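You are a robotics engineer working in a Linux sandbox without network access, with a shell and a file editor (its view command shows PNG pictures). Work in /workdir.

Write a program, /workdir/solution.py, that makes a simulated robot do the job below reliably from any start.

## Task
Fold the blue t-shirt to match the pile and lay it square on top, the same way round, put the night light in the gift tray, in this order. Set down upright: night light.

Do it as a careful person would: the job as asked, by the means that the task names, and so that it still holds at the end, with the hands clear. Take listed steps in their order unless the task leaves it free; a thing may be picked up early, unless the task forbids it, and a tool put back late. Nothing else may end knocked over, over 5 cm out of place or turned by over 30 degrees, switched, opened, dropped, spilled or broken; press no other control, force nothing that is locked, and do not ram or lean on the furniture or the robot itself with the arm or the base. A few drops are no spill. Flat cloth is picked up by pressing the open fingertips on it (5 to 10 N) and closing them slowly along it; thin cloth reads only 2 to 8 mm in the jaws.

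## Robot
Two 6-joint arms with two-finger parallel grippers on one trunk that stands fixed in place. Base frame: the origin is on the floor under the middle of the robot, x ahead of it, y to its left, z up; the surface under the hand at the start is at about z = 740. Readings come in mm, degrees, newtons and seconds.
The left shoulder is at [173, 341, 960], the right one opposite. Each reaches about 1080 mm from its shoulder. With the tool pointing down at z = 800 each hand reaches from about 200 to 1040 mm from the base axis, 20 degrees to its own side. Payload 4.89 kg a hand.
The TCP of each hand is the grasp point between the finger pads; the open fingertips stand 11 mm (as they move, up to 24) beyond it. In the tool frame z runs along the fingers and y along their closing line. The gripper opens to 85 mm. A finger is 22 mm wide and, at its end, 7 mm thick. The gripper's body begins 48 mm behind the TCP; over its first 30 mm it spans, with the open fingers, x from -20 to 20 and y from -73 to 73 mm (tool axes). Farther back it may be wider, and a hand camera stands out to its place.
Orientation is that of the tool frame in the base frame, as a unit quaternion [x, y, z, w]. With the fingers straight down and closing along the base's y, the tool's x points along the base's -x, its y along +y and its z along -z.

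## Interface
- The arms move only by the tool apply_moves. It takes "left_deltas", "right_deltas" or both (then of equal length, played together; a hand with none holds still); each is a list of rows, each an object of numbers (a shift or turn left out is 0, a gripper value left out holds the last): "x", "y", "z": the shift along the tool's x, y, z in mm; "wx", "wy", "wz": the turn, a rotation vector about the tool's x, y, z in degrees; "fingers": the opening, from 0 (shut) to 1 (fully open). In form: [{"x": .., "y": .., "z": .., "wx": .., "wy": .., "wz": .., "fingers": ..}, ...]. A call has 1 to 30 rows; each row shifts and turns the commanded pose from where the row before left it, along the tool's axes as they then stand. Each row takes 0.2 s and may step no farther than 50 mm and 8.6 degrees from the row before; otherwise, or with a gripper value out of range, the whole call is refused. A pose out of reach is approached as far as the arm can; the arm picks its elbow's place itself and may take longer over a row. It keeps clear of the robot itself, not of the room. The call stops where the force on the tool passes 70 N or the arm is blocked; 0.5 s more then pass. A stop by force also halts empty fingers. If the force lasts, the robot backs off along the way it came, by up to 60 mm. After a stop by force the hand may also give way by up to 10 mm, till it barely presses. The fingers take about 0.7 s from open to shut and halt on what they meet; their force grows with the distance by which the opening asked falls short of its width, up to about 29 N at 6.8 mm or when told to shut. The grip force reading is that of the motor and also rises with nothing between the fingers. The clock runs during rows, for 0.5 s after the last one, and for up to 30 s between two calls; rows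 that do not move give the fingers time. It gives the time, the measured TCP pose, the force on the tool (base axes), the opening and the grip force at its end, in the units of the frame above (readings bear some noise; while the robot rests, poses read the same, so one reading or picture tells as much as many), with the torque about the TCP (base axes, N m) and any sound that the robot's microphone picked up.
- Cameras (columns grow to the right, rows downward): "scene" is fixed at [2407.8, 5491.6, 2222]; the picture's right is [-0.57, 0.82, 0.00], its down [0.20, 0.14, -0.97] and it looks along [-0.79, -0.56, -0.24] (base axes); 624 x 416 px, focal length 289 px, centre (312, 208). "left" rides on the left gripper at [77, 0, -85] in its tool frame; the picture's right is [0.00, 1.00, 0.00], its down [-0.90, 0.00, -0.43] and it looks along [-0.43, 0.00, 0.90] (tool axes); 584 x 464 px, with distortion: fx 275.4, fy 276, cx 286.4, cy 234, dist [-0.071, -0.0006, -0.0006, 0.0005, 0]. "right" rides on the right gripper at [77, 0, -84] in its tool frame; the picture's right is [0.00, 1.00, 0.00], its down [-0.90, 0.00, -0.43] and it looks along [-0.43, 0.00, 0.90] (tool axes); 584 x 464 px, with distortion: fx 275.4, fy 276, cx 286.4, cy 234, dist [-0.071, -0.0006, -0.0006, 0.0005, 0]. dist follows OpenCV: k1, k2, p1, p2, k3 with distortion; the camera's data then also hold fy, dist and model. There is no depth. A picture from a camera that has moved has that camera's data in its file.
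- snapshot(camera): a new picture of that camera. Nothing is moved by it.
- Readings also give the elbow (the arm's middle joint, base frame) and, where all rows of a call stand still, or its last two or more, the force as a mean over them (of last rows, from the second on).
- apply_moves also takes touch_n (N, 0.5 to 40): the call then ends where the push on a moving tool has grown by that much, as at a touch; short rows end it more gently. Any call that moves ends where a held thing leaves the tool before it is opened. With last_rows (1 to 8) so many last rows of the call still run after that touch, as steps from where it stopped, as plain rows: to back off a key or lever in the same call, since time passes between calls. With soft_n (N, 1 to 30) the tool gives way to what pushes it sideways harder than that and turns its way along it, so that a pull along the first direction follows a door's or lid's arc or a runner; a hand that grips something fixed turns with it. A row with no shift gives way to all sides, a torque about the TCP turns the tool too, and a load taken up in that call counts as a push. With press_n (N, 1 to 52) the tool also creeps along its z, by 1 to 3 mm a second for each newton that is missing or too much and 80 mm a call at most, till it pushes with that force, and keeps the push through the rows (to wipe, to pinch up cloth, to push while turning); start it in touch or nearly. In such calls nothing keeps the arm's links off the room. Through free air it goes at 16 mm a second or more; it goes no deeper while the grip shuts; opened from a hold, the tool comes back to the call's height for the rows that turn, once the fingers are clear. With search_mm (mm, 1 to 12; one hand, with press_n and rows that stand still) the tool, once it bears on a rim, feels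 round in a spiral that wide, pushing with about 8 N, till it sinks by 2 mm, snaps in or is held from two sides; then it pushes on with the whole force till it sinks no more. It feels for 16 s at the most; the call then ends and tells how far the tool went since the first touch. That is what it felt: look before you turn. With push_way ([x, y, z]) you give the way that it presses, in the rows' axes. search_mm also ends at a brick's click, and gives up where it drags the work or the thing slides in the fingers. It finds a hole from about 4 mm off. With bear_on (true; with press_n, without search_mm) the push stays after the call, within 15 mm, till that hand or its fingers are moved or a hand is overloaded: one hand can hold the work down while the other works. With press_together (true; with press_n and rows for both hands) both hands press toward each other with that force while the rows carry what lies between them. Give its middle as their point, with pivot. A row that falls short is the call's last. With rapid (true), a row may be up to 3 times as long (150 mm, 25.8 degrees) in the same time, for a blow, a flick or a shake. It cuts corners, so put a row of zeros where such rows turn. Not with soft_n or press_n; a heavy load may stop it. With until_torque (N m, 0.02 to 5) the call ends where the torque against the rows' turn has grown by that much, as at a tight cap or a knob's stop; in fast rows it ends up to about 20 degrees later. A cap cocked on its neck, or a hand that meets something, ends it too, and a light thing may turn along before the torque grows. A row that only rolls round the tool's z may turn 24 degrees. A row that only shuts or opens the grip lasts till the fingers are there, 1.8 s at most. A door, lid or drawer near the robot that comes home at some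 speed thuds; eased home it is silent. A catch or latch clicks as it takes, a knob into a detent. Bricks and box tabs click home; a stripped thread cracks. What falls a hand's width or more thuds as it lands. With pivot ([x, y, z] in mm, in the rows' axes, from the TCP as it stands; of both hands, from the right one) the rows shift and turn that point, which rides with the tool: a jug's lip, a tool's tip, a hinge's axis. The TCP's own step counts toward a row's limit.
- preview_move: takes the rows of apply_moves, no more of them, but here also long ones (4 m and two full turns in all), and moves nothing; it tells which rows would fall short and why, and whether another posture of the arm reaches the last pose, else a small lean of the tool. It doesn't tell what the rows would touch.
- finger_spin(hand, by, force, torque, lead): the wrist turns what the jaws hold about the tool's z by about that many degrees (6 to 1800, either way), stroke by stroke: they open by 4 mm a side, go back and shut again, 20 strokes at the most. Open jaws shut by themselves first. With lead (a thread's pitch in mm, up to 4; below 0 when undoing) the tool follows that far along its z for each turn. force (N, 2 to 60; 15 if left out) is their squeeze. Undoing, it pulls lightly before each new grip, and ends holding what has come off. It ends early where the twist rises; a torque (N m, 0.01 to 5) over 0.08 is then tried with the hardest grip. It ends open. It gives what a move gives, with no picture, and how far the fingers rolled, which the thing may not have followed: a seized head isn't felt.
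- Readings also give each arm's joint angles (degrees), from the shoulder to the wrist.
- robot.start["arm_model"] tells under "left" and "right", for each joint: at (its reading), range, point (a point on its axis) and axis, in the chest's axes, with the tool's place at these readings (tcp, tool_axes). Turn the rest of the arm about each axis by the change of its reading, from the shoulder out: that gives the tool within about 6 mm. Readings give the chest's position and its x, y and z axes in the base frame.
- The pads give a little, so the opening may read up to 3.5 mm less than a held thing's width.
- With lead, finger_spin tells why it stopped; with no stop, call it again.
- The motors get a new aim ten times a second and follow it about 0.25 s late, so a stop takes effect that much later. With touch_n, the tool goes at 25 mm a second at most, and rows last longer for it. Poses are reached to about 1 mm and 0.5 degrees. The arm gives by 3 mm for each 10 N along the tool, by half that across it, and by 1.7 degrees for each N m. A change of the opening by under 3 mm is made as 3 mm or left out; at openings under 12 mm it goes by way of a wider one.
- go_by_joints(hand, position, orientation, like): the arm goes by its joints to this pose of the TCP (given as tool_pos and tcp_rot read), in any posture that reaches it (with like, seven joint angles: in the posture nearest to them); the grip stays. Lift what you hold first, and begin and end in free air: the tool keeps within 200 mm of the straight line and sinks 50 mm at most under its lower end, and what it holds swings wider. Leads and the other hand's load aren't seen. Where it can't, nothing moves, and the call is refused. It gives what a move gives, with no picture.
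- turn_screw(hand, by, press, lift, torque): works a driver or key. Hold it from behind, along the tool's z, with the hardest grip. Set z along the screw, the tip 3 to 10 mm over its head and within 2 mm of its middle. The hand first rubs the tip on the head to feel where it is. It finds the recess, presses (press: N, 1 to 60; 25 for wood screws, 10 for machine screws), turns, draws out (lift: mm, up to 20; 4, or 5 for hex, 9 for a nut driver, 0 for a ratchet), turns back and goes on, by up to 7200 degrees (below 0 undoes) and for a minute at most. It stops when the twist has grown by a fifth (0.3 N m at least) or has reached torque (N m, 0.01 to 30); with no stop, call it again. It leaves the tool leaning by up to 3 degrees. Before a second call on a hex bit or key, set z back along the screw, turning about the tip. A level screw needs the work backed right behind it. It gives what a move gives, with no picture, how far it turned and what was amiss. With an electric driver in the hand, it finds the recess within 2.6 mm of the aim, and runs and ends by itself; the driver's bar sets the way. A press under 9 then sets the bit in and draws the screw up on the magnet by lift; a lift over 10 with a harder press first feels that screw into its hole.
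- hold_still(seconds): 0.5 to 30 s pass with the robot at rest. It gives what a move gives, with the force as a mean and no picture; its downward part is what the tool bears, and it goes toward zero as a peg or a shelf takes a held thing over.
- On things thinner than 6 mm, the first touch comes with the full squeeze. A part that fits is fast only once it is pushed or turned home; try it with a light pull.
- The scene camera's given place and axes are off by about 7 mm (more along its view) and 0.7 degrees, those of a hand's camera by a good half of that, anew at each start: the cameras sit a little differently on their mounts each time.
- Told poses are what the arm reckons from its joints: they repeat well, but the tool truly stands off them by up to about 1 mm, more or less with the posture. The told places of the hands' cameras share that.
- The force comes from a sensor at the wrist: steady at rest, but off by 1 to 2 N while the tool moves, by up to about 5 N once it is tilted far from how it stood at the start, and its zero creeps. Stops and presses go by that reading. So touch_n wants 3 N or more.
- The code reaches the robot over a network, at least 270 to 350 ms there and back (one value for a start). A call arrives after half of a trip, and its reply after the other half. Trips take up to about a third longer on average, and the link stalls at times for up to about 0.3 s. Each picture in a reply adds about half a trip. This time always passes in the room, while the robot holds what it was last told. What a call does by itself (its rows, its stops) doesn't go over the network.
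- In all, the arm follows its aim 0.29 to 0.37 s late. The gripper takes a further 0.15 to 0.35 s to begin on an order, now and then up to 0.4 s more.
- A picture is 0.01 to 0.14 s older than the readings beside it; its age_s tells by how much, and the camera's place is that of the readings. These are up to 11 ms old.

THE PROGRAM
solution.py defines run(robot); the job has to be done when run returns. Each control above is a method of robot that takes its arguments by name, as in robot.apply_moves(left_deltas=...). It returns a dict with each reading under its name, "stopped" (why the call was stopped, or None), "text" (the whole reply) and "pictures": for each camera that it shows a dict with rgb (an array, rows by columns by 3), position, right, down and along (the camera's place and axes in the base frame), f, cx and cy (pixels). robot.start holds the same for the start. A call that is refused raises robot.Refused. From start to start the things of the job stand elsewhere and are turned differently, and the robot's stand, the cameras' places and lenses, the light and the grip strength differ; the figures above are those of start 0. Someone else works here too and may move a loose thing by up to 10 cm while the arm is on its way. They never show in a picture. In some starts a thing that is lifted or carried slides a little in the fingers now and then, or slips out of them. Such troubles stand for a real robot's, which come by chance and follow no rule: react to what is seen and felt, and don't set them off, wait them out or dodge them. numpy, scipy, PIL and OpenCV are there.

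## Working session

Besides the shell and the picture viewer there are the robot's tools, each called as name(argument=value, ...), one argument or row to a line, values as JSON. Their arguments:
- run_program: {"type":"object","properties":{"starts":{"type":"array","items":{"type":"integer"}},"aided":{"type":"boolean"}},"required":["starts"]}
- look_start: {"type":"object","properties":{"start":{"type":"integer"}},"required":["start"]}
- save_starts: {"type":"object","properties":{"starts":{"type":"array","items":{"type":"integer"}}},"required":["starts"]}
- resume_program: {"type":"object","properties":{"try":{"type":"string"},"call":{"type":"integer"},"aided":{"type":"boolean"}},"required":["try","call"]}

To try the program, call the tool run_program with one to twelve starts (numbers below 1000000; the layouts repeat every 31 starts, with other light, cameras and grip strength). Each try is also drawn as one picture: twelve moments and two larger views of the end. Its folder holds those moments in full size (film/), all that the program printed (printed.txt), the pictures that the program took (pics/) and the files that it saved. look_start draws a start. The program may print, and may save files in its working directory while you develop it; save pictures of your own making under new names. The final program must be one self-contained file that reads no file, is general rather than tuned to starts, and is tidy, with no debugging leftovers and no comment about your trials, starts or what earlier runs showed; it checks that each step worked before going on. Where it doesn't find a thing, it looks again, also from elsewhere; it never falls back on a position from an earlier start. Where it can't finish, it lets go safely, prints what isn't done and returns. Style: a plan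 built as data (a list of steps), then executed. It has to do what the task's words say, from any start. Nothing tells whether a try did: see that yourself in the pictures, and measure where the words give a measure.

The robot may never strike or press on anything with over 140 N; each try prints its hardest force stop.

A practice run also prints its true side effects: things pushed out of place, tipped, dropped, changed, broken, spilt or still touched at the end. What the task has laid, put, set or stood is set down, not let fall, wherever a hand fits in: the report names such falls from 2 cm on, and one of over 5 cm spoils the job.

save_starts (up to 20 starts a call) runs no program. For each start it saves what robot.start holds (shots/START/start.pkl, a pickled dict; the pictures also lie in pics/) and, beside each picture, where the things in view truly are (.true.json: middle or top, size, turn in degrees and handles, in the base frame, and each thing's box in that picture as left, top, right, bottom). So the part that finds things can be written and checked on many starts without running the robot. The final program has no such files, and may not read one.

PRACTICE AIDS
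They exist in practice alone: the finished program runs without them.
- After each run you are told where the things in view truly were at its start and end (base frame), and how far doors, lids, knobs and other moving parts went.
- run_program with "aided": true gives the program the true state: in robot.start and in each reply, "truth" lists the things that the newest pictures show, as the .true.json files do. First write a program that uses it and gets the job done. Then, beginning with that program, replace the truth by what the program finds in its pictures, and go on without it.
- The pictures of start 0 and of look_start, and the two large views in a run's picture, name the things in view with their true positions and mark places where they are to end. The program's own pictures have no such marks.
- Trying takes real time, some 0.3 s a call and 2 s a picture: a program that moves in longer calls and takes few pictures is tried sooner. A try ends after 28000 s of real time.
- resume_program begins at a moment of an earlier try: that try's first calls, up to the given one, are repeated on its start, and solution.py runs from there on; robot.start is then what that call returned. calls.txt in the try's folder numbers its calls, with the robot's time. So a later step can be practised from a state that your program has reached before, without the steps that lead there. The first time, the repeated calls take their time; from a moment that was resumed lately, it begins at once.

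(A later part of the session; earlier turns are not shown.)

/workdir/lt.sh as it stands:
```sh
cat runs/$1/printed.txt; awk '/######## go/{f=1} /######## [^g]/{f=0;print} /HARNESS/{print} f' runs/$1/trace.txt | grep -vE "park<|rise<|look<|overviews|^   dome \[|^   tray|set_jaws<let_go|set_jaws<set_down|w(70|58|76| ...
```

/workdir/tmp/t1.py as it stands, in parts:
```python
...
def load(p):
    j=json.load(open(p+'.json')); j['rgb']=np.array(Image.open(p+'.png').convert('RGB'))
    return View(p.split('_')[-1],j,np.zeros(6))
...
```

```bash
cd /workdir; for n in 49 50; do grep TRUTH runs/052_start$n/trace.txt | python3 -c "
import sys,ast
for l in sys.stdin:
    t=ast.literal_eval(l.split('TRUTH')[1].strip()); print(t['centre'],t['neck'],t['top_z'])"; ls runs/052_start$n/pics/*.png | sed 's/.*\///' | tr '\n' ' '; echo; done; awk '/== turn the/{f=1} /== have/{f=0} f' runs/052_start49/trace.txt | grep -v "PILE\|TRUTH" | sed -E 's/ r *[0-9]+ / /; s/stopped in row.*/STOP/; s/ +/ /g' | cut -c1-150
```

```text
[718, 43, 744] [943, 23, 742] 760
[718, 15, 746] [941, 30, 742] 768
[734, 14, 750] [853, 25, 742] 772
[734, 14, 750] [853, 25, 742] 772
[755, 11, 750] [635, 16, 742] 770
[755, 11, 750] [635, 16, 742] 770
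[584, -432, 794] [657, -439, 789] 824
000_left.png 000_right.png 000_scene.png 002_left.png 003_right.png 007_left.png 010_left.png 014_right.png 017_right.png 020_right.png 022_right.png 026_left.png 029_left.png 030_right.png 034_left.png 036_left.png 039_left.png 043_right.png 044_left.png 057_left.png 060_left.png 064_left.png 065_right.png 078_left.png 080_left.png 084_left.png 085_right.png 094_left.png 095_right.png 104_left.png 106_left.png 115_left.png 118_right.png 120_right.png 124_left.png 128_left.png 129_right.png 143_right.png 153_right.png 155_right.png 186_right.png 188_left.png 190_right.png 193_right.png 196_left.png 199_left.png 201_left.png 212_right.png 214_right.png 216_right.png 219_right.png 223_right.png 230_right.png 232_right.png 234_right.png 236_right.png 
[704, 119, 744] [931, 112, 742] 761
[705, 90, 746] [928, 117, 742] 764
[734, 93, 751] [856, 105, 742] 773
[734, 93, 751] [856, 105, 742] 773
[754, 90, 751] [633, 104, 742] 772
[754, 90, 751] [633, 104, 742] 772
[580, -395, 793] [658, -378, 786] 817
000_left.png 000_right.png 000_scene.png 002_left.png 003_right.png 007_left.png 010_left.png 014_right.png 017_right.png 020_right.png 022_right.png 026_left.png 029_left.png 030_right.png 034_left.png 036_left.png 039_left.png 051_left.png 054_left.png 058_right.png 059_left.png 075_left.png 077_left.png 081_left.png 082_right.png 098_left.png 100_left.png 104_left.png 105_right.png 113_left.png 114_right.png 123_left.png 125_left.png 132_left.png 135_right.png 138_right.png 141_left.png 145_left.png 146_right.png 155_right.png 165_right.png 168_right.png 196_right.png 198_left.png 199_right.png 203_right.png 206_left.png 208_left.png 210_left.png 220_left.png 224_right.png 226_right.png 228_right.png 233_right.png 238_right.png 240_right.png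 242_right.png 244_right.png 
 == turn the folded shirt round
 178.9 look<find | L [ 771. 31. 1018.] F[-0. 0. -0.] w85.0 g0 
 folded shirt ([746. , 13.5, 754. ]), heading=4.0) 244 x 221 fill 0.93
 183.8 turn_pack<attempt | L [746. 13. 745.] F[-0. 0. 0.] w85.0 g0 
 187.2 turn_pack<attempt | L [746. 14. 735.] F[-1. 1. 7.] w85.8 g0 {'press_n': 7} 
 191.9 turn_pack<attempt | L [746. 13. 734.] F[ 0. -0. 6.] w86.4 g3 {'press_n': 7} 
 193.5 rise<turn_pack | L [745. 14. 826.] F[ 0. 0. -1.] w85.0 g0 STOP
 194.7 rise<turn_pack | L [746. 13. 870.] F[-0. 0. -0.] w85.0 g0 
 198.1 look<find | L [ 771. 31. 1019.] F[-0. 0. -0.] w85.0 g0 
 folded shirt ([745.3, 10.9, 754. ]), heading=176.7) 247 x 219 fill 0.93
 == lay the shirt on the pile
 203.0 park<look | L [ 481. 431. 1019.] F[-0. 0. -0.] w85.0 g0 
 204.7 look<pile_top | R [ 511. -433. 1029.] F[-0. 0. -1.] w85.0 g0 
 207.1 look<find | R [ 649. -437. 1035.] F[ 0. 0. -0.] w85.0 g0 
 ring 0.1 0.0
 pile Box(([ 592.3, -436.5, 775. ]), heading=-3.3), length=239.5, width=217.3, outline=None)
 211.2 park<look | R [ 481. -431. 1018.] F[ 0. 0. -1.] w85.0 g0 
 214.6 look<find | L [ 770. 29. 1016.] F[ 0. 1. -1.] w85.0 g0 
 folded shirt ([746.1, 10.8, 754. ]), heading=176.6) 245 x 219 fill 0.93
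 219.6 park<pinch | L [ 482. 431. 1021.] F[1. 0. 0.] w85.0 g0 
 225.9 sweep_up<pinch | L [677. 112. 849.] F[-0. 0. -0.] w50.4 g0 | R [663. -80. 851.] F[ 0. -0. -0.] w50.0 g0 
 edge errors [-2.0, -1.0]
 229.0 sweep_up<pinch | L [676. 111. 750.] F[0. 0. 0.] w50.4 g0 | R [664. -80. 749.] F[ 0. 0. -0.] w50.0 g0 
 231.9 sweep_up<pinch | L [677. 109. 742.] F[-1. 1. 7.] w50.4 g1 | R [664. -79. 742.] F[-1. -0. 9.] w50.4 g2 {'press_n': 8} 
 235.1 sweep_up<pinch | L [683. 88. 746.] F[0. 2. 8.] w6.3 g15 | R [670. -57. 746.] F[ 1. -2. 7.] w6.6 g16 {'press_n': 8} 
 238.1 set_jaws<squeeze | L [683. 89. 748.] F[0. 1. 1.] w11.2 g0 | R [670. -58. 748.] F[ 0. -0. 0.] w10.8 g1 
 240.6 set_jaws<squeeze | L [683. 89. 748.] F[0. 0. 0.] w7.7 g4 | R [670. -58. 748.] F[0. 0. 0.] w7.3 g7 
 242.7 set_jaws<squeeze | L [683. 89. 748.] F[1. 1. 1.] w6.3 g11 | R [671. -58. 748.] F[0. 0. 0.] w6.3 g13 
 244.3 set_jaws<squeeze | L [683. 89. 748.] F[0. 0. 1.] w5.2 g39 | R [671. -57. 748.] F[ 1. -0. 2.] w5.6 g39 
 246.7 lay_on_pile<attempt | L [698. 87. 796.] F[ 0. 0. -1.] w5.2 g39 | R [684. -62. 796.] F[ 1. 1. -1.] w5.6 g39 
 249.8 lay_on_pile<attempt | L [ 803. 83. 1017.] F[-0. -2. -2.] w4.9 g39 | R [ 790. -73. 1017.] F[ 2. 2. -1.] w5.2 g39 
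 251.8 shift<draw_taut | L [ 803. 85. 1017.] F[-0. -2. -2.] w4.9 g39 | R [ 789. -76. 1016.] F[ 1. 3. -1.] w5.2 g39 {'touch_n': 3} STOP
 taut 156 162
 256.0 lay_on_pile<attempt | L [ 464. -346. 1014.] F[-0. -2. -1.] w4.9 g39 | R [ 452. -504. 1022.] F[ 2. 3. -1.] w5.2 g39 
 pile again [0.3 1.3] width 220
 261.3 lay_on_pile<attempt | L [ 663. -355. 810.] F[-1. -3. -1.] w4.9 g38 | R [ 654. -517. 808.] F[1. 4. 0.] w5.6 g39 
 263.4 shift<draw_taut | L [ 663. -352. 811.] F[-1. -4. -2.] w4.9 g39 | R [ 654. -519. 808.] F[ 1. 5. -1.] w5.6 g39 {'touch_n': 3} STOP
 taut 163 167
 264.6 lay_on_pile<attempt | L [ 667. -354. 796.] F[-1. -3. -0.] w4.9 g38 | R [ 657. -520. 797.] F[ 1. 5. -0.] w5.6 g38 
 266.6 set_jaws<release | L [ 667. -354. 796.] F[-1. 2. -1.] w17.5 g0 | R [ 657. -520. 797.] F[ 2. -0. -0.] w18.5 g0 
 267.8 shift<release | L [ 670. -317. 795.] F[ 0. 2. -2.] w17.5 g0 | R [ 655. -556. 798.] F[ 2. 0. -1.] w18.5 g0 
 269.4 shift<release | L [ 670. -318. 895.] F[-0. 2. -2.] w17.5 g0 | R [ 655. -557. 898.] F[ 2. -0. -1.] w18.5 g0 
 275.2 park<release | L [ 481. 431. 1018.] F[ 0. 0. -0.] w85.0 g0 | R [ 480. -430. 1020.] F[ 1. 0. -1.] w85.0 g0 
 277.0 look<pile_top | R [ 511. -432. 1046.] F[ 0. 1. -1.] w85.0 g0 
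 279.4 look<find | R [ 648. -436. 1051.] F[-1. 0. -0.] w85.0 g0 
 pile grown by 32.0
 == smooth the shirt
 left short 0.0 inward -98 lean 48.0
 left short 0.0 inward -98 lean 49.0
 left short 0.0 inward -98 lean 47.0
 286.5 smooth<attempt | L [ 672. -388. 802.] F[-1. 2. -0.] w0.0 g32 | R [ 667. -494. 801.] F[ 1. 0. -0.] w0.0 g31 
 287.9 pushes<bear_down | L [ 672. -388. 802.] F[-1. 2. -1.] w0.0 g31 | R [ 667. -494. 800.] F[ 1. -0. -0.] w0.0 g32 
 289.1 shift<bear_down | L [ 672. -388. 798.] F[-1. 2. -1.] w0.0 g31 | R [ 667. -494. 797.] F[1. 0. 0.] w0.0 g31 
 290.5 pushes<bear_down | L [ 672. -388. 798.] F[-1. 2. -1.] w0.0 g32 | R [ 667. -494. 797.] F[ 1. -0. 0.] w0.0 g31 
 291.8 shift<bear_down | L [ 672. -388. 797.] F[-1. 2. -1.] w0.0 g32 | R [ 667. -494. 795.] F[ 1. -0. 1.] w0.0 g32 
 293.1 pushes<bear_down | L [ 672. -388. 797.] F[-1. 2. -1.] w0.0 g31 | R [ 667. -494. 796.] F[ 1. -0. 1.] w0.0 g32 
 294.3 shift<bear_down | L [ 672. -388. 794.] F[-1. 2. 0.] w0.0 g31 | R [ 667. -494. 794.] F[ 1. -0. 2.] w0.0 g31 
 295.8 pushes<bear_down | L [ 672. -388. 794.] F[-0. 1. 0.] w0.0 g32 | R [ 667. -494. 794.] F[ 1. -0. 2.] w0.0 g32 
 297.0 shift<bear_down | L [ 672. -388. 793.] F[-1. 1. 2.] w0.0 g32 | R [ 667. -494. 793.] F[0. 0. 4.] w0.0 g31 
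 298.3 pushes<bear_down | L [ 672. -388. 793.] F[-1. 1. 2.] w0.0 g31 | R [ 667. -494. 793.] F[0. 0. 4.] w0.0 g32 
 299.5 shift<bear_down | L [ 672. -388. 793.] F[-1. 1. 2.] w0.0 g31 | R [ 667. -494. 793.] F[ 0. -0. 4.] w0.0 g31 
 301.0 pushes<bear_down | L [ 672. -388. 793.] F[-1. 1. 2.] w0.0 g31 | R [ 667. -494. 793.] F[ 0. -0. 3.] w0.0 g32 
 302.2 shift<bear_down | L [ 672. -388. 793.] F[-0. 1. 2.] w0.0 g32 | R [ 667. -494. 793.] F[ 0. -0. 5.] w0.0 g32 
 303.6 pushes<bear_down | L [ 672. -388. 793.] F[-1. 1. 2.] w0.0 g31 | R [ 667. -494. 793.] F[0. 0. 5.] w0.0 g31 
 304.8 shift<bear_down | L [ 672. -388. 793.] F[-1. 2. 4.] w0.0 g32 | R [ 667. -494. 793.] F[0. 0. 5.] w0.0 g31 
 306.2 pushes<bear_down | L [ 672. -388. 793.] F[-1. 1. 4.] w0.0 g31 | R [ 667. -494. 793.] F[0. 0. 4.] w0.0 g32 
 308.0 shift<smooth | L [ 673. -370. 793.] F[-0. -2. 2.] w0.0 g31 | R [ 666. -511. 793.] F[2. 4. 5.] w0.0 g31 
 309.4 rise<smooth | L [ 674. -370. 872.] F[-1. 1. -1.] w0.0 g31 | R [ 666. -512. 874.] F[ 1. -1. -1.] w0.0 g32 
 314.2 park<smooth | L [ 480. 430. 1022.] F[-0. 0. -0.] w85.0 g0 
 320.1 smooth<attempt | R [ 525. -470. 797.] F[-0. 0. -0.] w70.0 g0 
 322.8 smooth<attempt | R [ 526. -472. 786.] F[0. 0. 3.] w70.0 g1 {'touch_n': 5} STOP
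 324.2 rise<smooth | R [ 525. -472. 844.] F[ 0. 0. -1.] w70.0 g0 
 326.0 smooth<attempt | R [ 530. -394. 797.] F[-0. 1. 0.] w70.0 g0 
 328.7 smooth<attempt | R [ 530. -395. 786.] F[ 0. -0. 2.] w70.0 g0 {'touch_n': 5} STOP
 330.1 rise<smooth | R [ 530. -395. 844.] F[-0. 1. -1.] w70.0 g0 
 331.4 rise<look | R [ 529. -395. 870.] F[ 0. 0. -1.] w70.0 g0 
 333.4 look<find | R [ 650. -437. 1050.] F[ 0. 0. -0.] w84.7 g0 
 on pile [2.6 4.6] excess -13 10 turn 1.6
 ring 0.0 0.0
```

```bash
cd /workdir; python3 - <<'E'
from PIL import Image
fs=['052_start49/pics/143_right','052_start49/pics/153_right','052_start49/pics/155_right','052_start49/pics/186_right','052_start50/pics/155_right','052_start50/pics/165_right','052_start50/pics/168_right','052_start50/pics/196_right']
W=Image.new('RGB',(480*4,400*2))
for i,f in enumerate(fs):
    m=Image.open('runs/'+f+'.png')
    m=m.resize((480,381)) if i%4==0 else m.crop((166,30,406,230)).resize((480,400),Image.BICUBIC)
    W.paste(m,(480*(i%4),400*(i//4)))
W.save('tmp/m1.png')
E
```

```text
(no output)
```

View /workdir/tmp/m1.png

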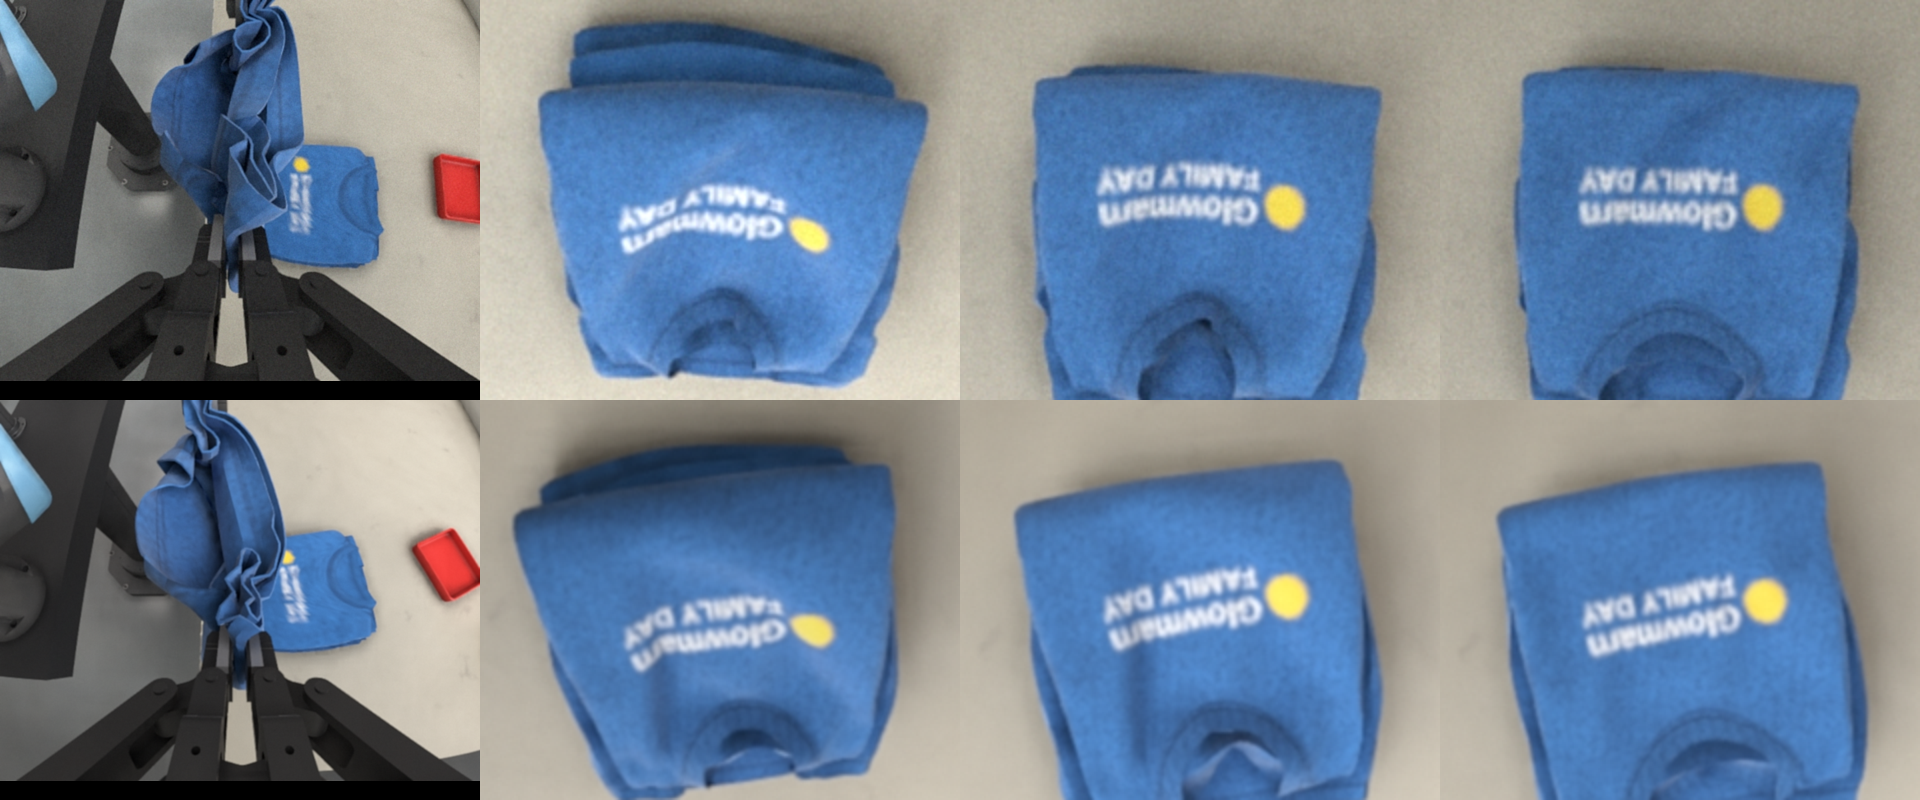

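```bash
cd /workdir; python3 - <<'E'
from PIL import Image, ImageDraw
import glob,json
W=Image.new('RGB',(400*4,400*3))
for i,d in enumerate(sorted(glob.glob('runs/052_*'),key=lambda d:int(d.split('start')[-1]))):
    for f in sorted(glob.glob(d+'/pics/*_right.png')):
        j=json.load(open(f[:-4]+'.json'))
        if j['position'][2]>1050 and j['along'][1]>0.15 and abs(j['right'][0])>0.9:
            m=Image.open(f).crop((150,0,450,300)).resize((400,400),Image.BICUBIC); ImageDraw.Draw(m).text((5,5),d[-8:],fill='red'); W.paste(m,(400*(i%4),400*(i//4)))
W.save('tmp/m2.png')
E
python3 fin2.py 034
```

```text
(no output)
```

View /workdir/tmp/m2.png

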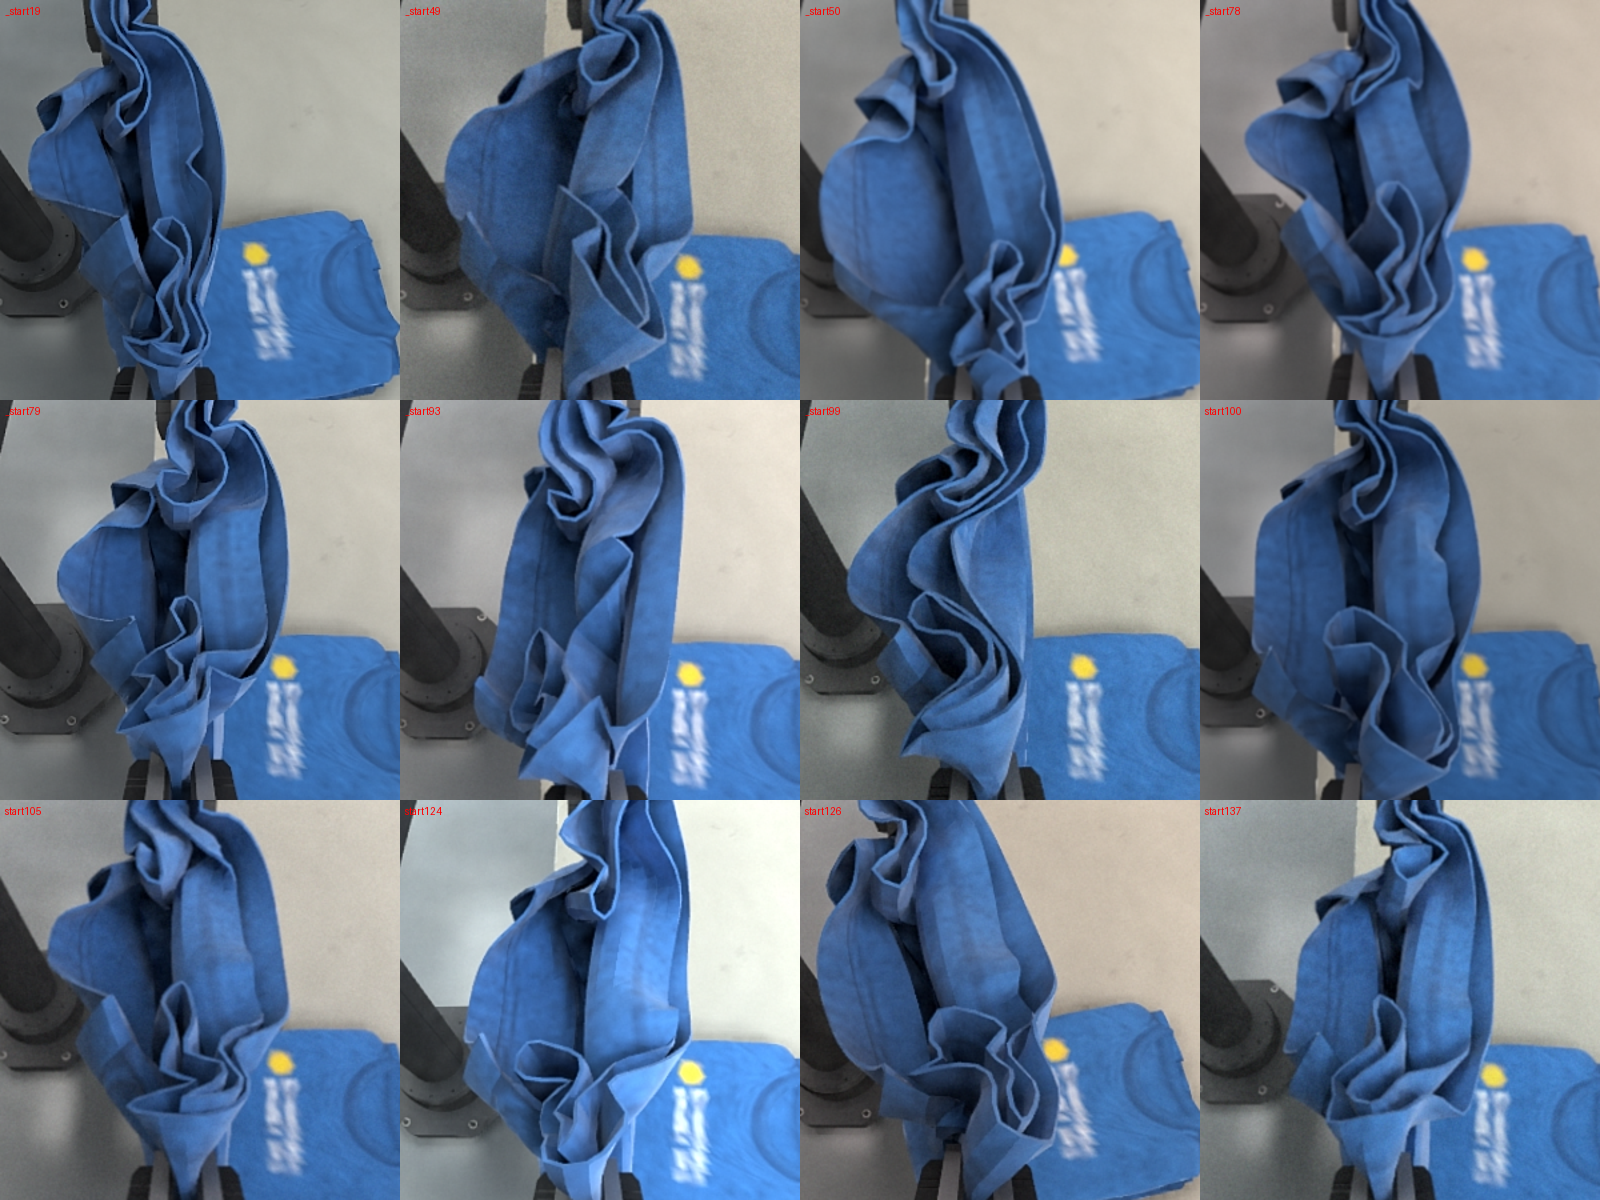

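View /workdir/tmp/m1.png

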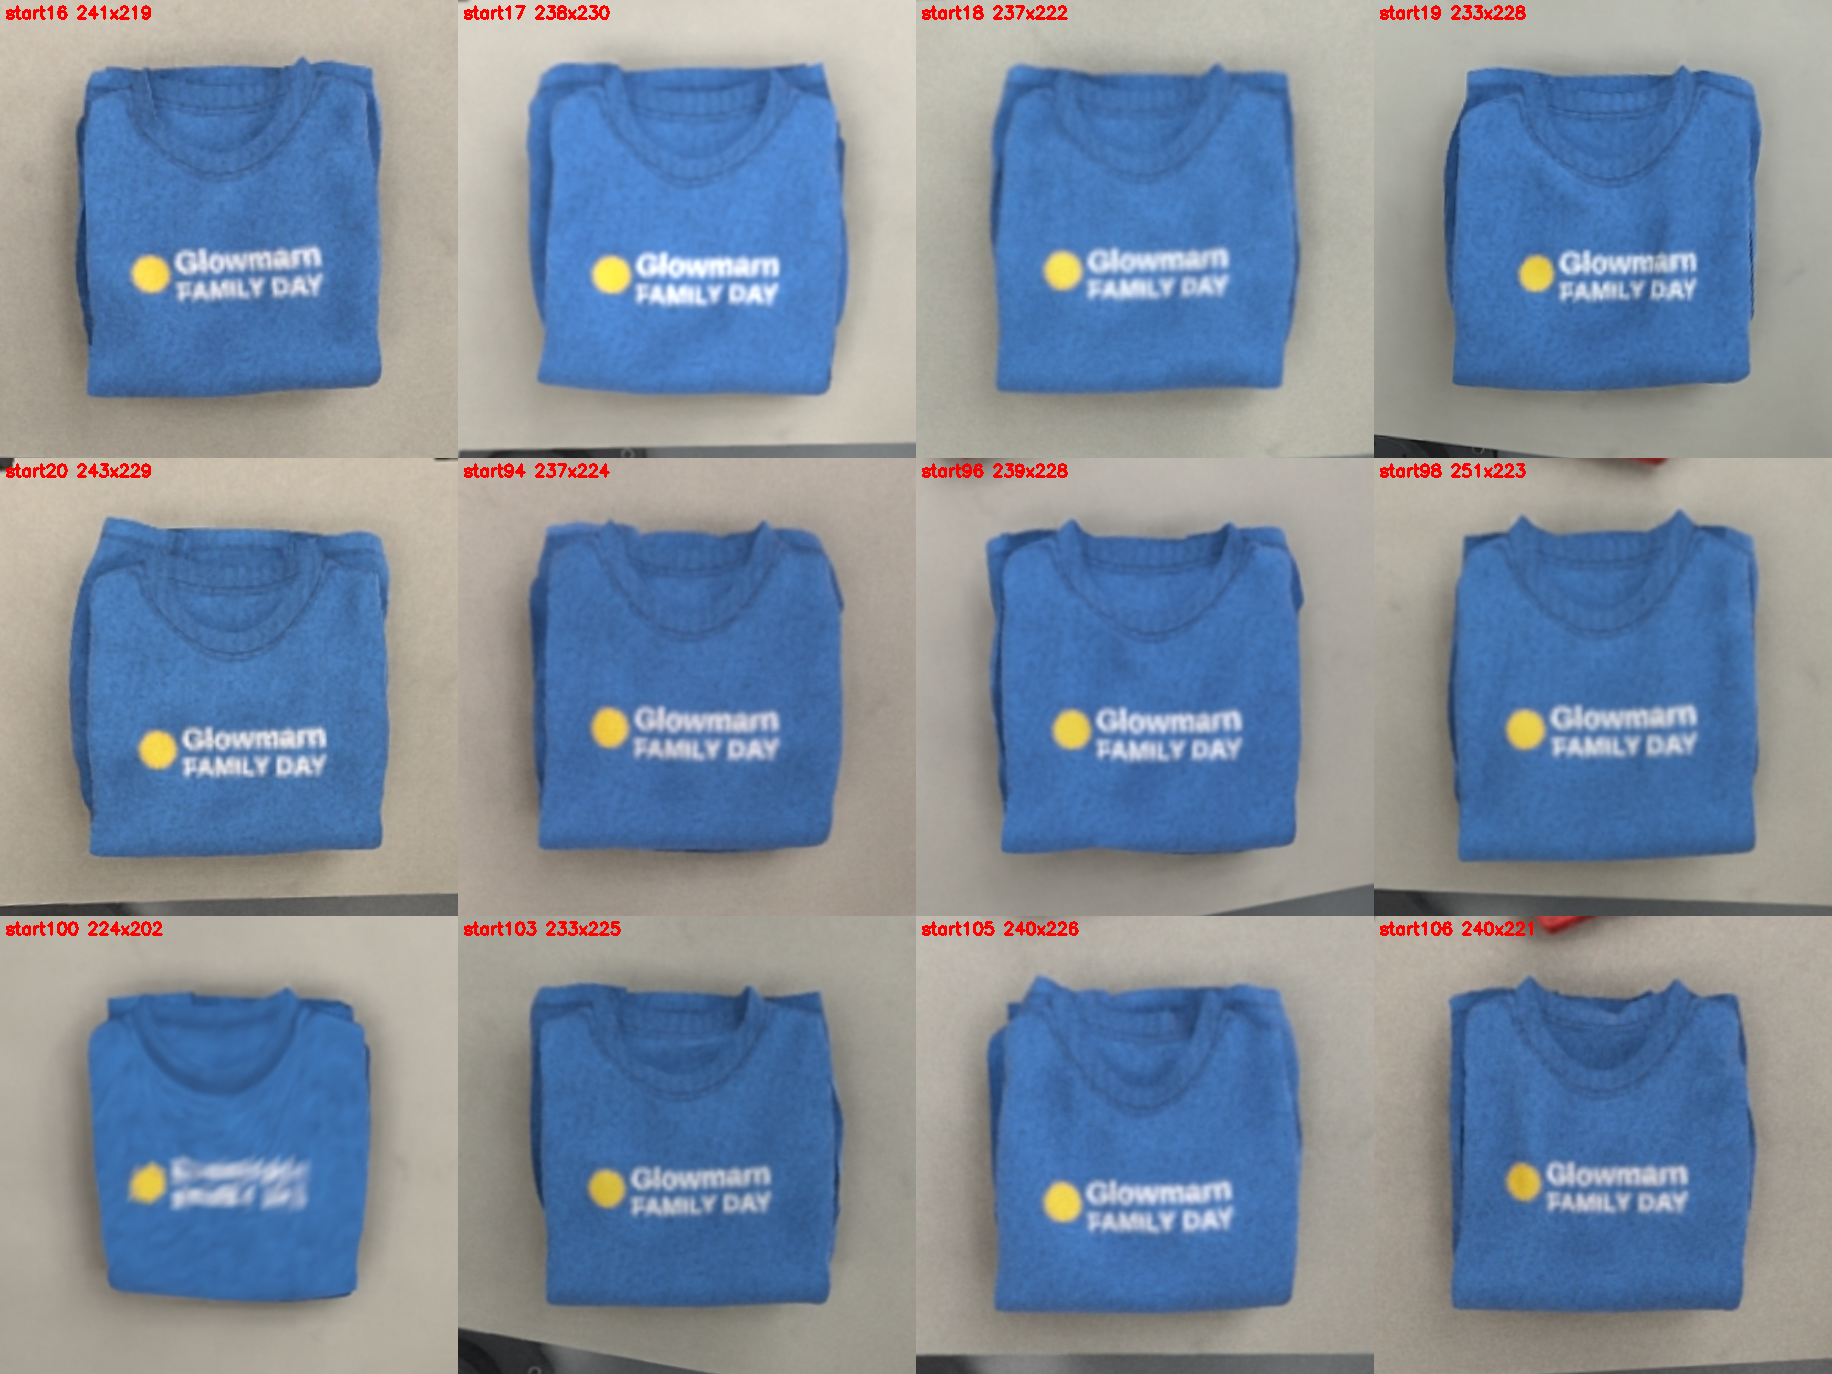

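```bash
cd /workdir && ls && wc -l src/*.py && cat src/a_base.py
```

```text
__pycache__
build.sh
dry.py
dry2.py
e1.py
e2.py
e3.py
e4.py
e5.py
e6.py
e7.py
ed.py
ends.py
ev.py
fin.py
fin2.py
final.sh
grips.sh
last.sh
lastpics.py
lib.py
lt.sh
mont.py
off.py
offl.py
pick.py
pics
runs
seq.py
shots
show.py
solution.py
src
start0
t1.py
t2.py
t3.py
t4.py
t5.py
t6.py
t7.py
t8.py
t9.py
tab.py
tmp
tr.sh
viz.py
x1.py
x10.py
x2.py
x3.py
x4.py
x5.py
x6.py
x7.py
x8.py
x9.py
zoom.py
  293 src/a_base.py
  236 src/b_vision.py
  164 src/c_job.py
  354 src/d_cloth.py
   44 src/dev.py
  338 src/e_light.py
    3 src/t_survey.py
 1432 total
"""Fold the t-shirt onto its pile, then stand the night light in the gift tray.

Lengths are in mm, angles in degrees, places in the base frame. A hand's place is that of its shut
fingertips. Everything is measured with the two hand cameras.
"""
from collections import Counter
from contextlib import suppress
from dataclasses import dataclass

import cv2
import numpy as np
from scipy.optimize import least_squares, minimize
from scipy.spatial import cKDTree
from scipy.spatial.transform import Rotation

HANDS = ("left", "right")
SIDE = {"left": 1, "right": -1}
OTHER = {"left": "right", "right": "left"}
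UP = np.array([0.0, 0.0, 1.0])


class Trouble(Exception):
    """A step did not go as it should."""


class Slip(Trouble):
    """A hand lost what it held."""


# ---------------------------------------------------------------- geometry

def unit(vector):
    return vector / np.linalg.norm(vector)


def heading(vector):
    return np.degrees(np.arctan2(vector[1], vector[0]))


def toward(angle):
    return np.array([np.cos(np.radians(angle)), np.sin(np.radians(angle)), 0.0])


def wrap(angle, period=360.0):
    return (angle + period / 2) % period - period / 2


def at_height(point, z):
    return np.array([point[0], point[1], z])


def apart(a, b):
    """Distance on the table."""
    return np.hypot(a[0] - b[0], a[1] - b[1])


def pointing_down(yaw):
    """Tool orientation with the fingers down, closing across the direction yaw."""
    return Rotation.from_euler("z", yaw, degrees=True) * Rotation.from_quat([0, 1, 0, 0])


def leaned(rotation, lean, direction):
    """The orientation with the fingertips swung toward a direction."""
    return Rotation.from_rotvec(toward(direction - 90) * lean, degrees=True) * rotation


@dataclass
class Frame:
    """Axes on the table: u along the heading, v to its left."""
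    origin: np.ndarray
    heading: float

    @property
    def u(self):
        return toward(self.heading)

    @property
    def v(self):
        return toward(self.heading + 90)

    def point(self, u, v, up=0.0):
        return self.origin + u * self.u + v * self.v + up * UP

    def local(self, points):
        offsets = np.asarray(points)[..., :2] - self.origin[:2]
        return np.stack([offsets @ self.u[:2], offsets @ self.v[:2]], axis=-1)


# ---------------------------------------------------------------- the arms

TIP = 23.0                      # from the TCP to the shut fingertips
FINGER = 7.0                    # a fingertip's thickness
JAWS, EMPTY = 85.0, 0.7         # the widest opening, and the most that shut jaws read with nothing in them
FIRM = 17.0                     # the force of a firm grip (N)
UPPER_ARM, FOREARM, WRIST_ASIDE, WRIST_LINK, WRIST_TO_TIP = 425.0, 392.0, 134.0, 100.0, 242.0 + TIP
SHOULDER = {hand: np.array([60.0, 420.0 * SIDE[hand], 960.0]) for hand in HANDS}
EASY_STRETCH, FULL_STRETCH = 790.0, 813.0
LEANS = np.arange(0.0, 76.0)
PARKED = {hand: (np.array([480.0, 430.0 * SIDE[hand], 1020.0]), pointing_down(0)) for hand in HANDS}


def wrist(hand, tip, along):
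    """The three wrist joints for a tool (or several) that points along the given way."""
    third = tip - along * WRIST_TO_TIP
    x, y = (third - SHOULDER[hand]).T[:2]
    bearing = np.arctan2(y, x) + SIDE[hand] * np.arcsin(WRIST_ASIDE / np.maximum(np.hypot(x, y), WRIST_ASIDE))
    ahead = np.stack([np.cos(bearing), np.sin(bearing), 0 * bearing], axis=-1)
    link = UP * np.sum(along * ahead, axis=-1, keepdims=True) - ahead * along[..., 2:]
    second = third - WRIST_LINK * link / np.linalg.norm(link, axis=-1, keepdims=True)
    return second + WRIST_ASIDE * SIDE[hand] * np.cross(UP, ahead), second, third


def stretch(hand, tip, along):
    """How far the arm has to stretch from its shoulder to its wrist."""
    return np.linalg.norm(wrist(hand, tip, along)[0] - SHOULDER[hand], axis=-1)


def least_lean(hand, tip, rotation, direction):
    """The least lean toward a direction that brings a place within easy reach, and the stretch then."""
    swings = Rotation.from_rotvec(np.outer(LEANS, toward(direction - 90)), degrees=True)
    stretches = stretch(hand, tip, swings.apply(rotation.apply(UP)))
    best = np.argmin(np.maximum(stretches, EASY_STRETCH))
    return LEANS[best], stretches[best]


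def within_reach(hand, tip, rotation, direction=None):
    direction = heading(tip - SHOULDER[hand]) if direction is None else direction
    return leaned(rotation, least_lean(hand, tip, rotation, direction)[0], direction)


def arm_balls(hand, tip, rotation):
    """Centres and radii of balls that cover arm, wrist, gripper and camera."""
    x, y, z = rotation.as_matrix().T
    first, second, third = wrist(hand, tip, z)
    span = np.linalg.norm(first - SHOULDER[hand])
    line = (first - SHOULDER[hand]) / span
    foot = min((span ** 2 + UPPER_ARM ** 2 - FOREARM ** 2) / (2 * span), UPPER_ARM)
    elbow = SHOULDER[hand] + line * foot + unit(UP - line * line[2]) * np.sqrt(UPPER_ARM ** 2 - foot ** 2)
    aside = (second - first) * 1.1
    parts = [(SHOULDER[hand] + aside, elbow + aside, 60), (elbow, first, 48),
             (first, second, 46), (second, third, 46), (third - 20 * z, tip - 110 * z, 46),
             (tip - 80 * z - 50 * y, tip - 80 * z + 50 * y, 24), (tip - 10 * z, tip - 60 * z, 26),
             (tip - 115 * z, tip - 115 * z + 80 * x, 28)]
    return np.concatenate([np.linspace(a, b, 9) for a, b, _ in parts]), np.repeat([r for _, _, r in parts], 9)


def gap_between_arms(poses):
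    (left, left_radii), (right, right_radii) = (arm_balls(hand, *poses[hand]) for hand in HANDS)
    return np.min(np.linalg.norm(left[:, None] - right, axis=2) - left_radii[:, None] - right_radii)


def blend(start, end, share):
    turn = (start[1].inv() * end[1]).as_rotvec()
    return start[0] + (end[0] - start[0]) * share, start[1] * Rotation.from_rotvec(turn * share)


def divide(start, end, step, turn):
    """Even steps that take the hands in end there together."""
    count = max(max(np.linalg.norm(end[hand][0] - start[hand][0]) / step,
                    np.degrees((start[hand][1].inv() * end[hand][1]).magnitude()) / turn) for hand in end)
    count = max(int(np.ceil(count - 1e-6)), 1)
    return [{hand: blend(start[hand], end[hand], (k + 1) / count) for hand in end} for k in range(count)]


def row_between(start, end):
    shift = end[0] - end[1].apply(UP * TIP) - start[0] + start[1].apply(UP * TIP)
    values = [*start[1].inv().apply(shift), *(start[1].inv() * end[1]).as_rotvec(degrees=True)]
    return dict(zip(("x", "y", "z", "wx", "wy", "wz"), map(float, values)))


class Arms:
    """Moves the hands through fingertip poses, within reach and clear of each other."""

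    def __init__(self, robot):
        self.robot = robot
        self.readings = dict(robot.start)
        self.pressed_in = dict.fromkeys(HANDS, 0.0)
        self.holding = set()

    def pose(self, hand):
        rotation = Rotation.from_quat(self.readings[hand + "_tcp_rot"])
        return np.array(self.readings[hand + "_tool_pos"]) + rotation.apply(UP * TIP), rotation

    def width(self, hand):
        return self.readings[hand + "_grip_width"]

    def play(self, rows, **options):
        """Plays rows ({hand: rows}); tells why they were stopped, if they were."""
        for first in range(0, len(next(iter(rows.values()))), 30):
            part = {hand + "_deltas": own[first:first + 30] for hand, own in rows.items()}
            try:
                reply = self.robot.apply_moves(**part, **options)
            except self.robot.Refused as refusal:
                raise Trouble(f"a move was refused: {refusal}") from refusal
            self.readings.update(reply)
            trace(self, rows, options)  #DEV
            if reply["stopped"]:
                return reply["stopped"]
        return None

    def route(self, ways, step):
        """The rows for ways ({hand: poses}) and the poses in which they end."""
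        poses = {hand: self.pose(hand) for hand in HANDS}
        poses = {hand: (tip - UP * self.pressed_in[hand], rotation) for hand, (tip, rotation) in poses.items()}
        aims, rows = dict(poses), {hand: [] for hand in ways}
        for goals in zip(*ways.values()):
            for aims in divide(aims, dict(zip(ways, goals)), step, 7.5):
                leaning = {hand: (tip, within_reach(hand, tip, rotation)) for hand, (tip, rotation) in aims.items()}
                for following in divide(poses, leaning, step + 1, 8.4):
                    for hand, (tip, rotation) in following.items():
                        if stretch(hand, tip, rotation.apply(UP)) > FULL_STRETCH:
                            raise Trouble(f"the way is out of the {hand} hand's reach")
                        rows[hand].append(row_between(poses[hand], (tip, rotation)))
                    before = gap_between_arms(poses)
                    poses.update(following)
                    if gap_between_arms(poses) < min(22, before):
                        raise Trouble("the arms would meet")
        return rows, poses

    def move(self, ways, step=45.0, opening=None, **options):
        """Takes the hands along ways ({hand: poses}). With touch_n, tells whether a touch ended the move."""
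        rows, ends = self.route(ways, step)
        for hand in ways:
            self.pressed_in[hand] = 0.0
            if opening is not None:
                rows[hand][0]["fingers"] = opening / JAWS
        stopped = self.play(rows, **options)
        slipped = bool(stopped) and "left the tool" in stopped
        lost = {hand for hand in self.holding if self.width(hand) < EMPTY or slipped and f"{hand} hand" in stopped}
        if lost:
            self.holding -= lost
            raise Slip(f"the {' and '.join(sorted(lost))} hand lost its hold")
        if slipped and not self.holding:
            return self.move({hand: way[-1:] for hand, way in ways.items()}, step, **options)
        if stopped and "touch_n" in options:
            return True
        if stopped:
            raise Trouble(stopped)
        if any(np.linalg.norm(self.pose(hand)[0] - ends[hand][0]) > 12 for hand in ways):
            raise Trouble("a hand fell short of its aim")
        return False

    def shift(self, shifts, **options):
        """Moves the hands by {hand: shift}."""
        poses = {hand: self.pose(hand) for hand in shifts}
        return self.move({hand: [(tip + shifts[hand], rotation)] for hand, (tip, rotation) in poses.items()}, **options)

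    def bear_down(self, force):
        """Lowers both hands in small steps till each bears on what is under it with that force."""
        def pushes():
            self.play({hand: [{}] * 2 for hand in HANDS})
            return np.array([self.readings[hand + "_ft_force"][2] for hand in HANDS])

        free, missing = pushes(), np.full(2, force)
        for _ in range(12):
            self.shift(dict(zip(HANDS, np.outer(missing, -UP) * 0.55)))
            missing = force - pushes() + free
            if np.abs(missing).max() < 0.8:
                return
        raise Trouble("the hands find nothing firm to bear on")

    def set_jaws(self, hands, opening):
        if opening > 0:
            self.holding -= set(hands)
        self.play({hand: [{"fingers": opening / JAWS}] for hand in hands})

    def squeeze(self, hands, openings):
        """Jaws that close on soft cloth may halt early. Eased and shut by short steps, they grip with full strength."""
        for _ in range(3):
            weak = [hand for hand in hands if self.readings[hand + "_grip_force"] < FIRM]
            for opening in openings if weak else ():
                self.set_jaws(weak, opening)

    def press(self, rows, force):
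        """Plays rows while the fingertips press on what is under them."""
        stopped = self.play(rows, press_n=force)
        self.pressed_in.update(dict.fromkeys(rows, 0.3 * force))
        if stopped:
            raise Trouble(stopped)

    def rise(self, hands, z):
        """Lifts the hands straight up to a height, unless they are higher."""
        poses = {hand: self.pose(hand) for hand in hands}
        low = {hand: [(at_height(tip, z), rotation)] for hand, (tip, rotation) in poses.items() if tip[2] < z - 5}
        if low:
            self.move(low)

    def park(self, hands=HANDS):
        away = {hand: [PARKED[hand]] for hand in hands
                if np.linalg.norm(self.pose(hand)[0] - PARKED[hand][0]) > 10}
        if away:
            self.move(away, opening=JAWS)
```

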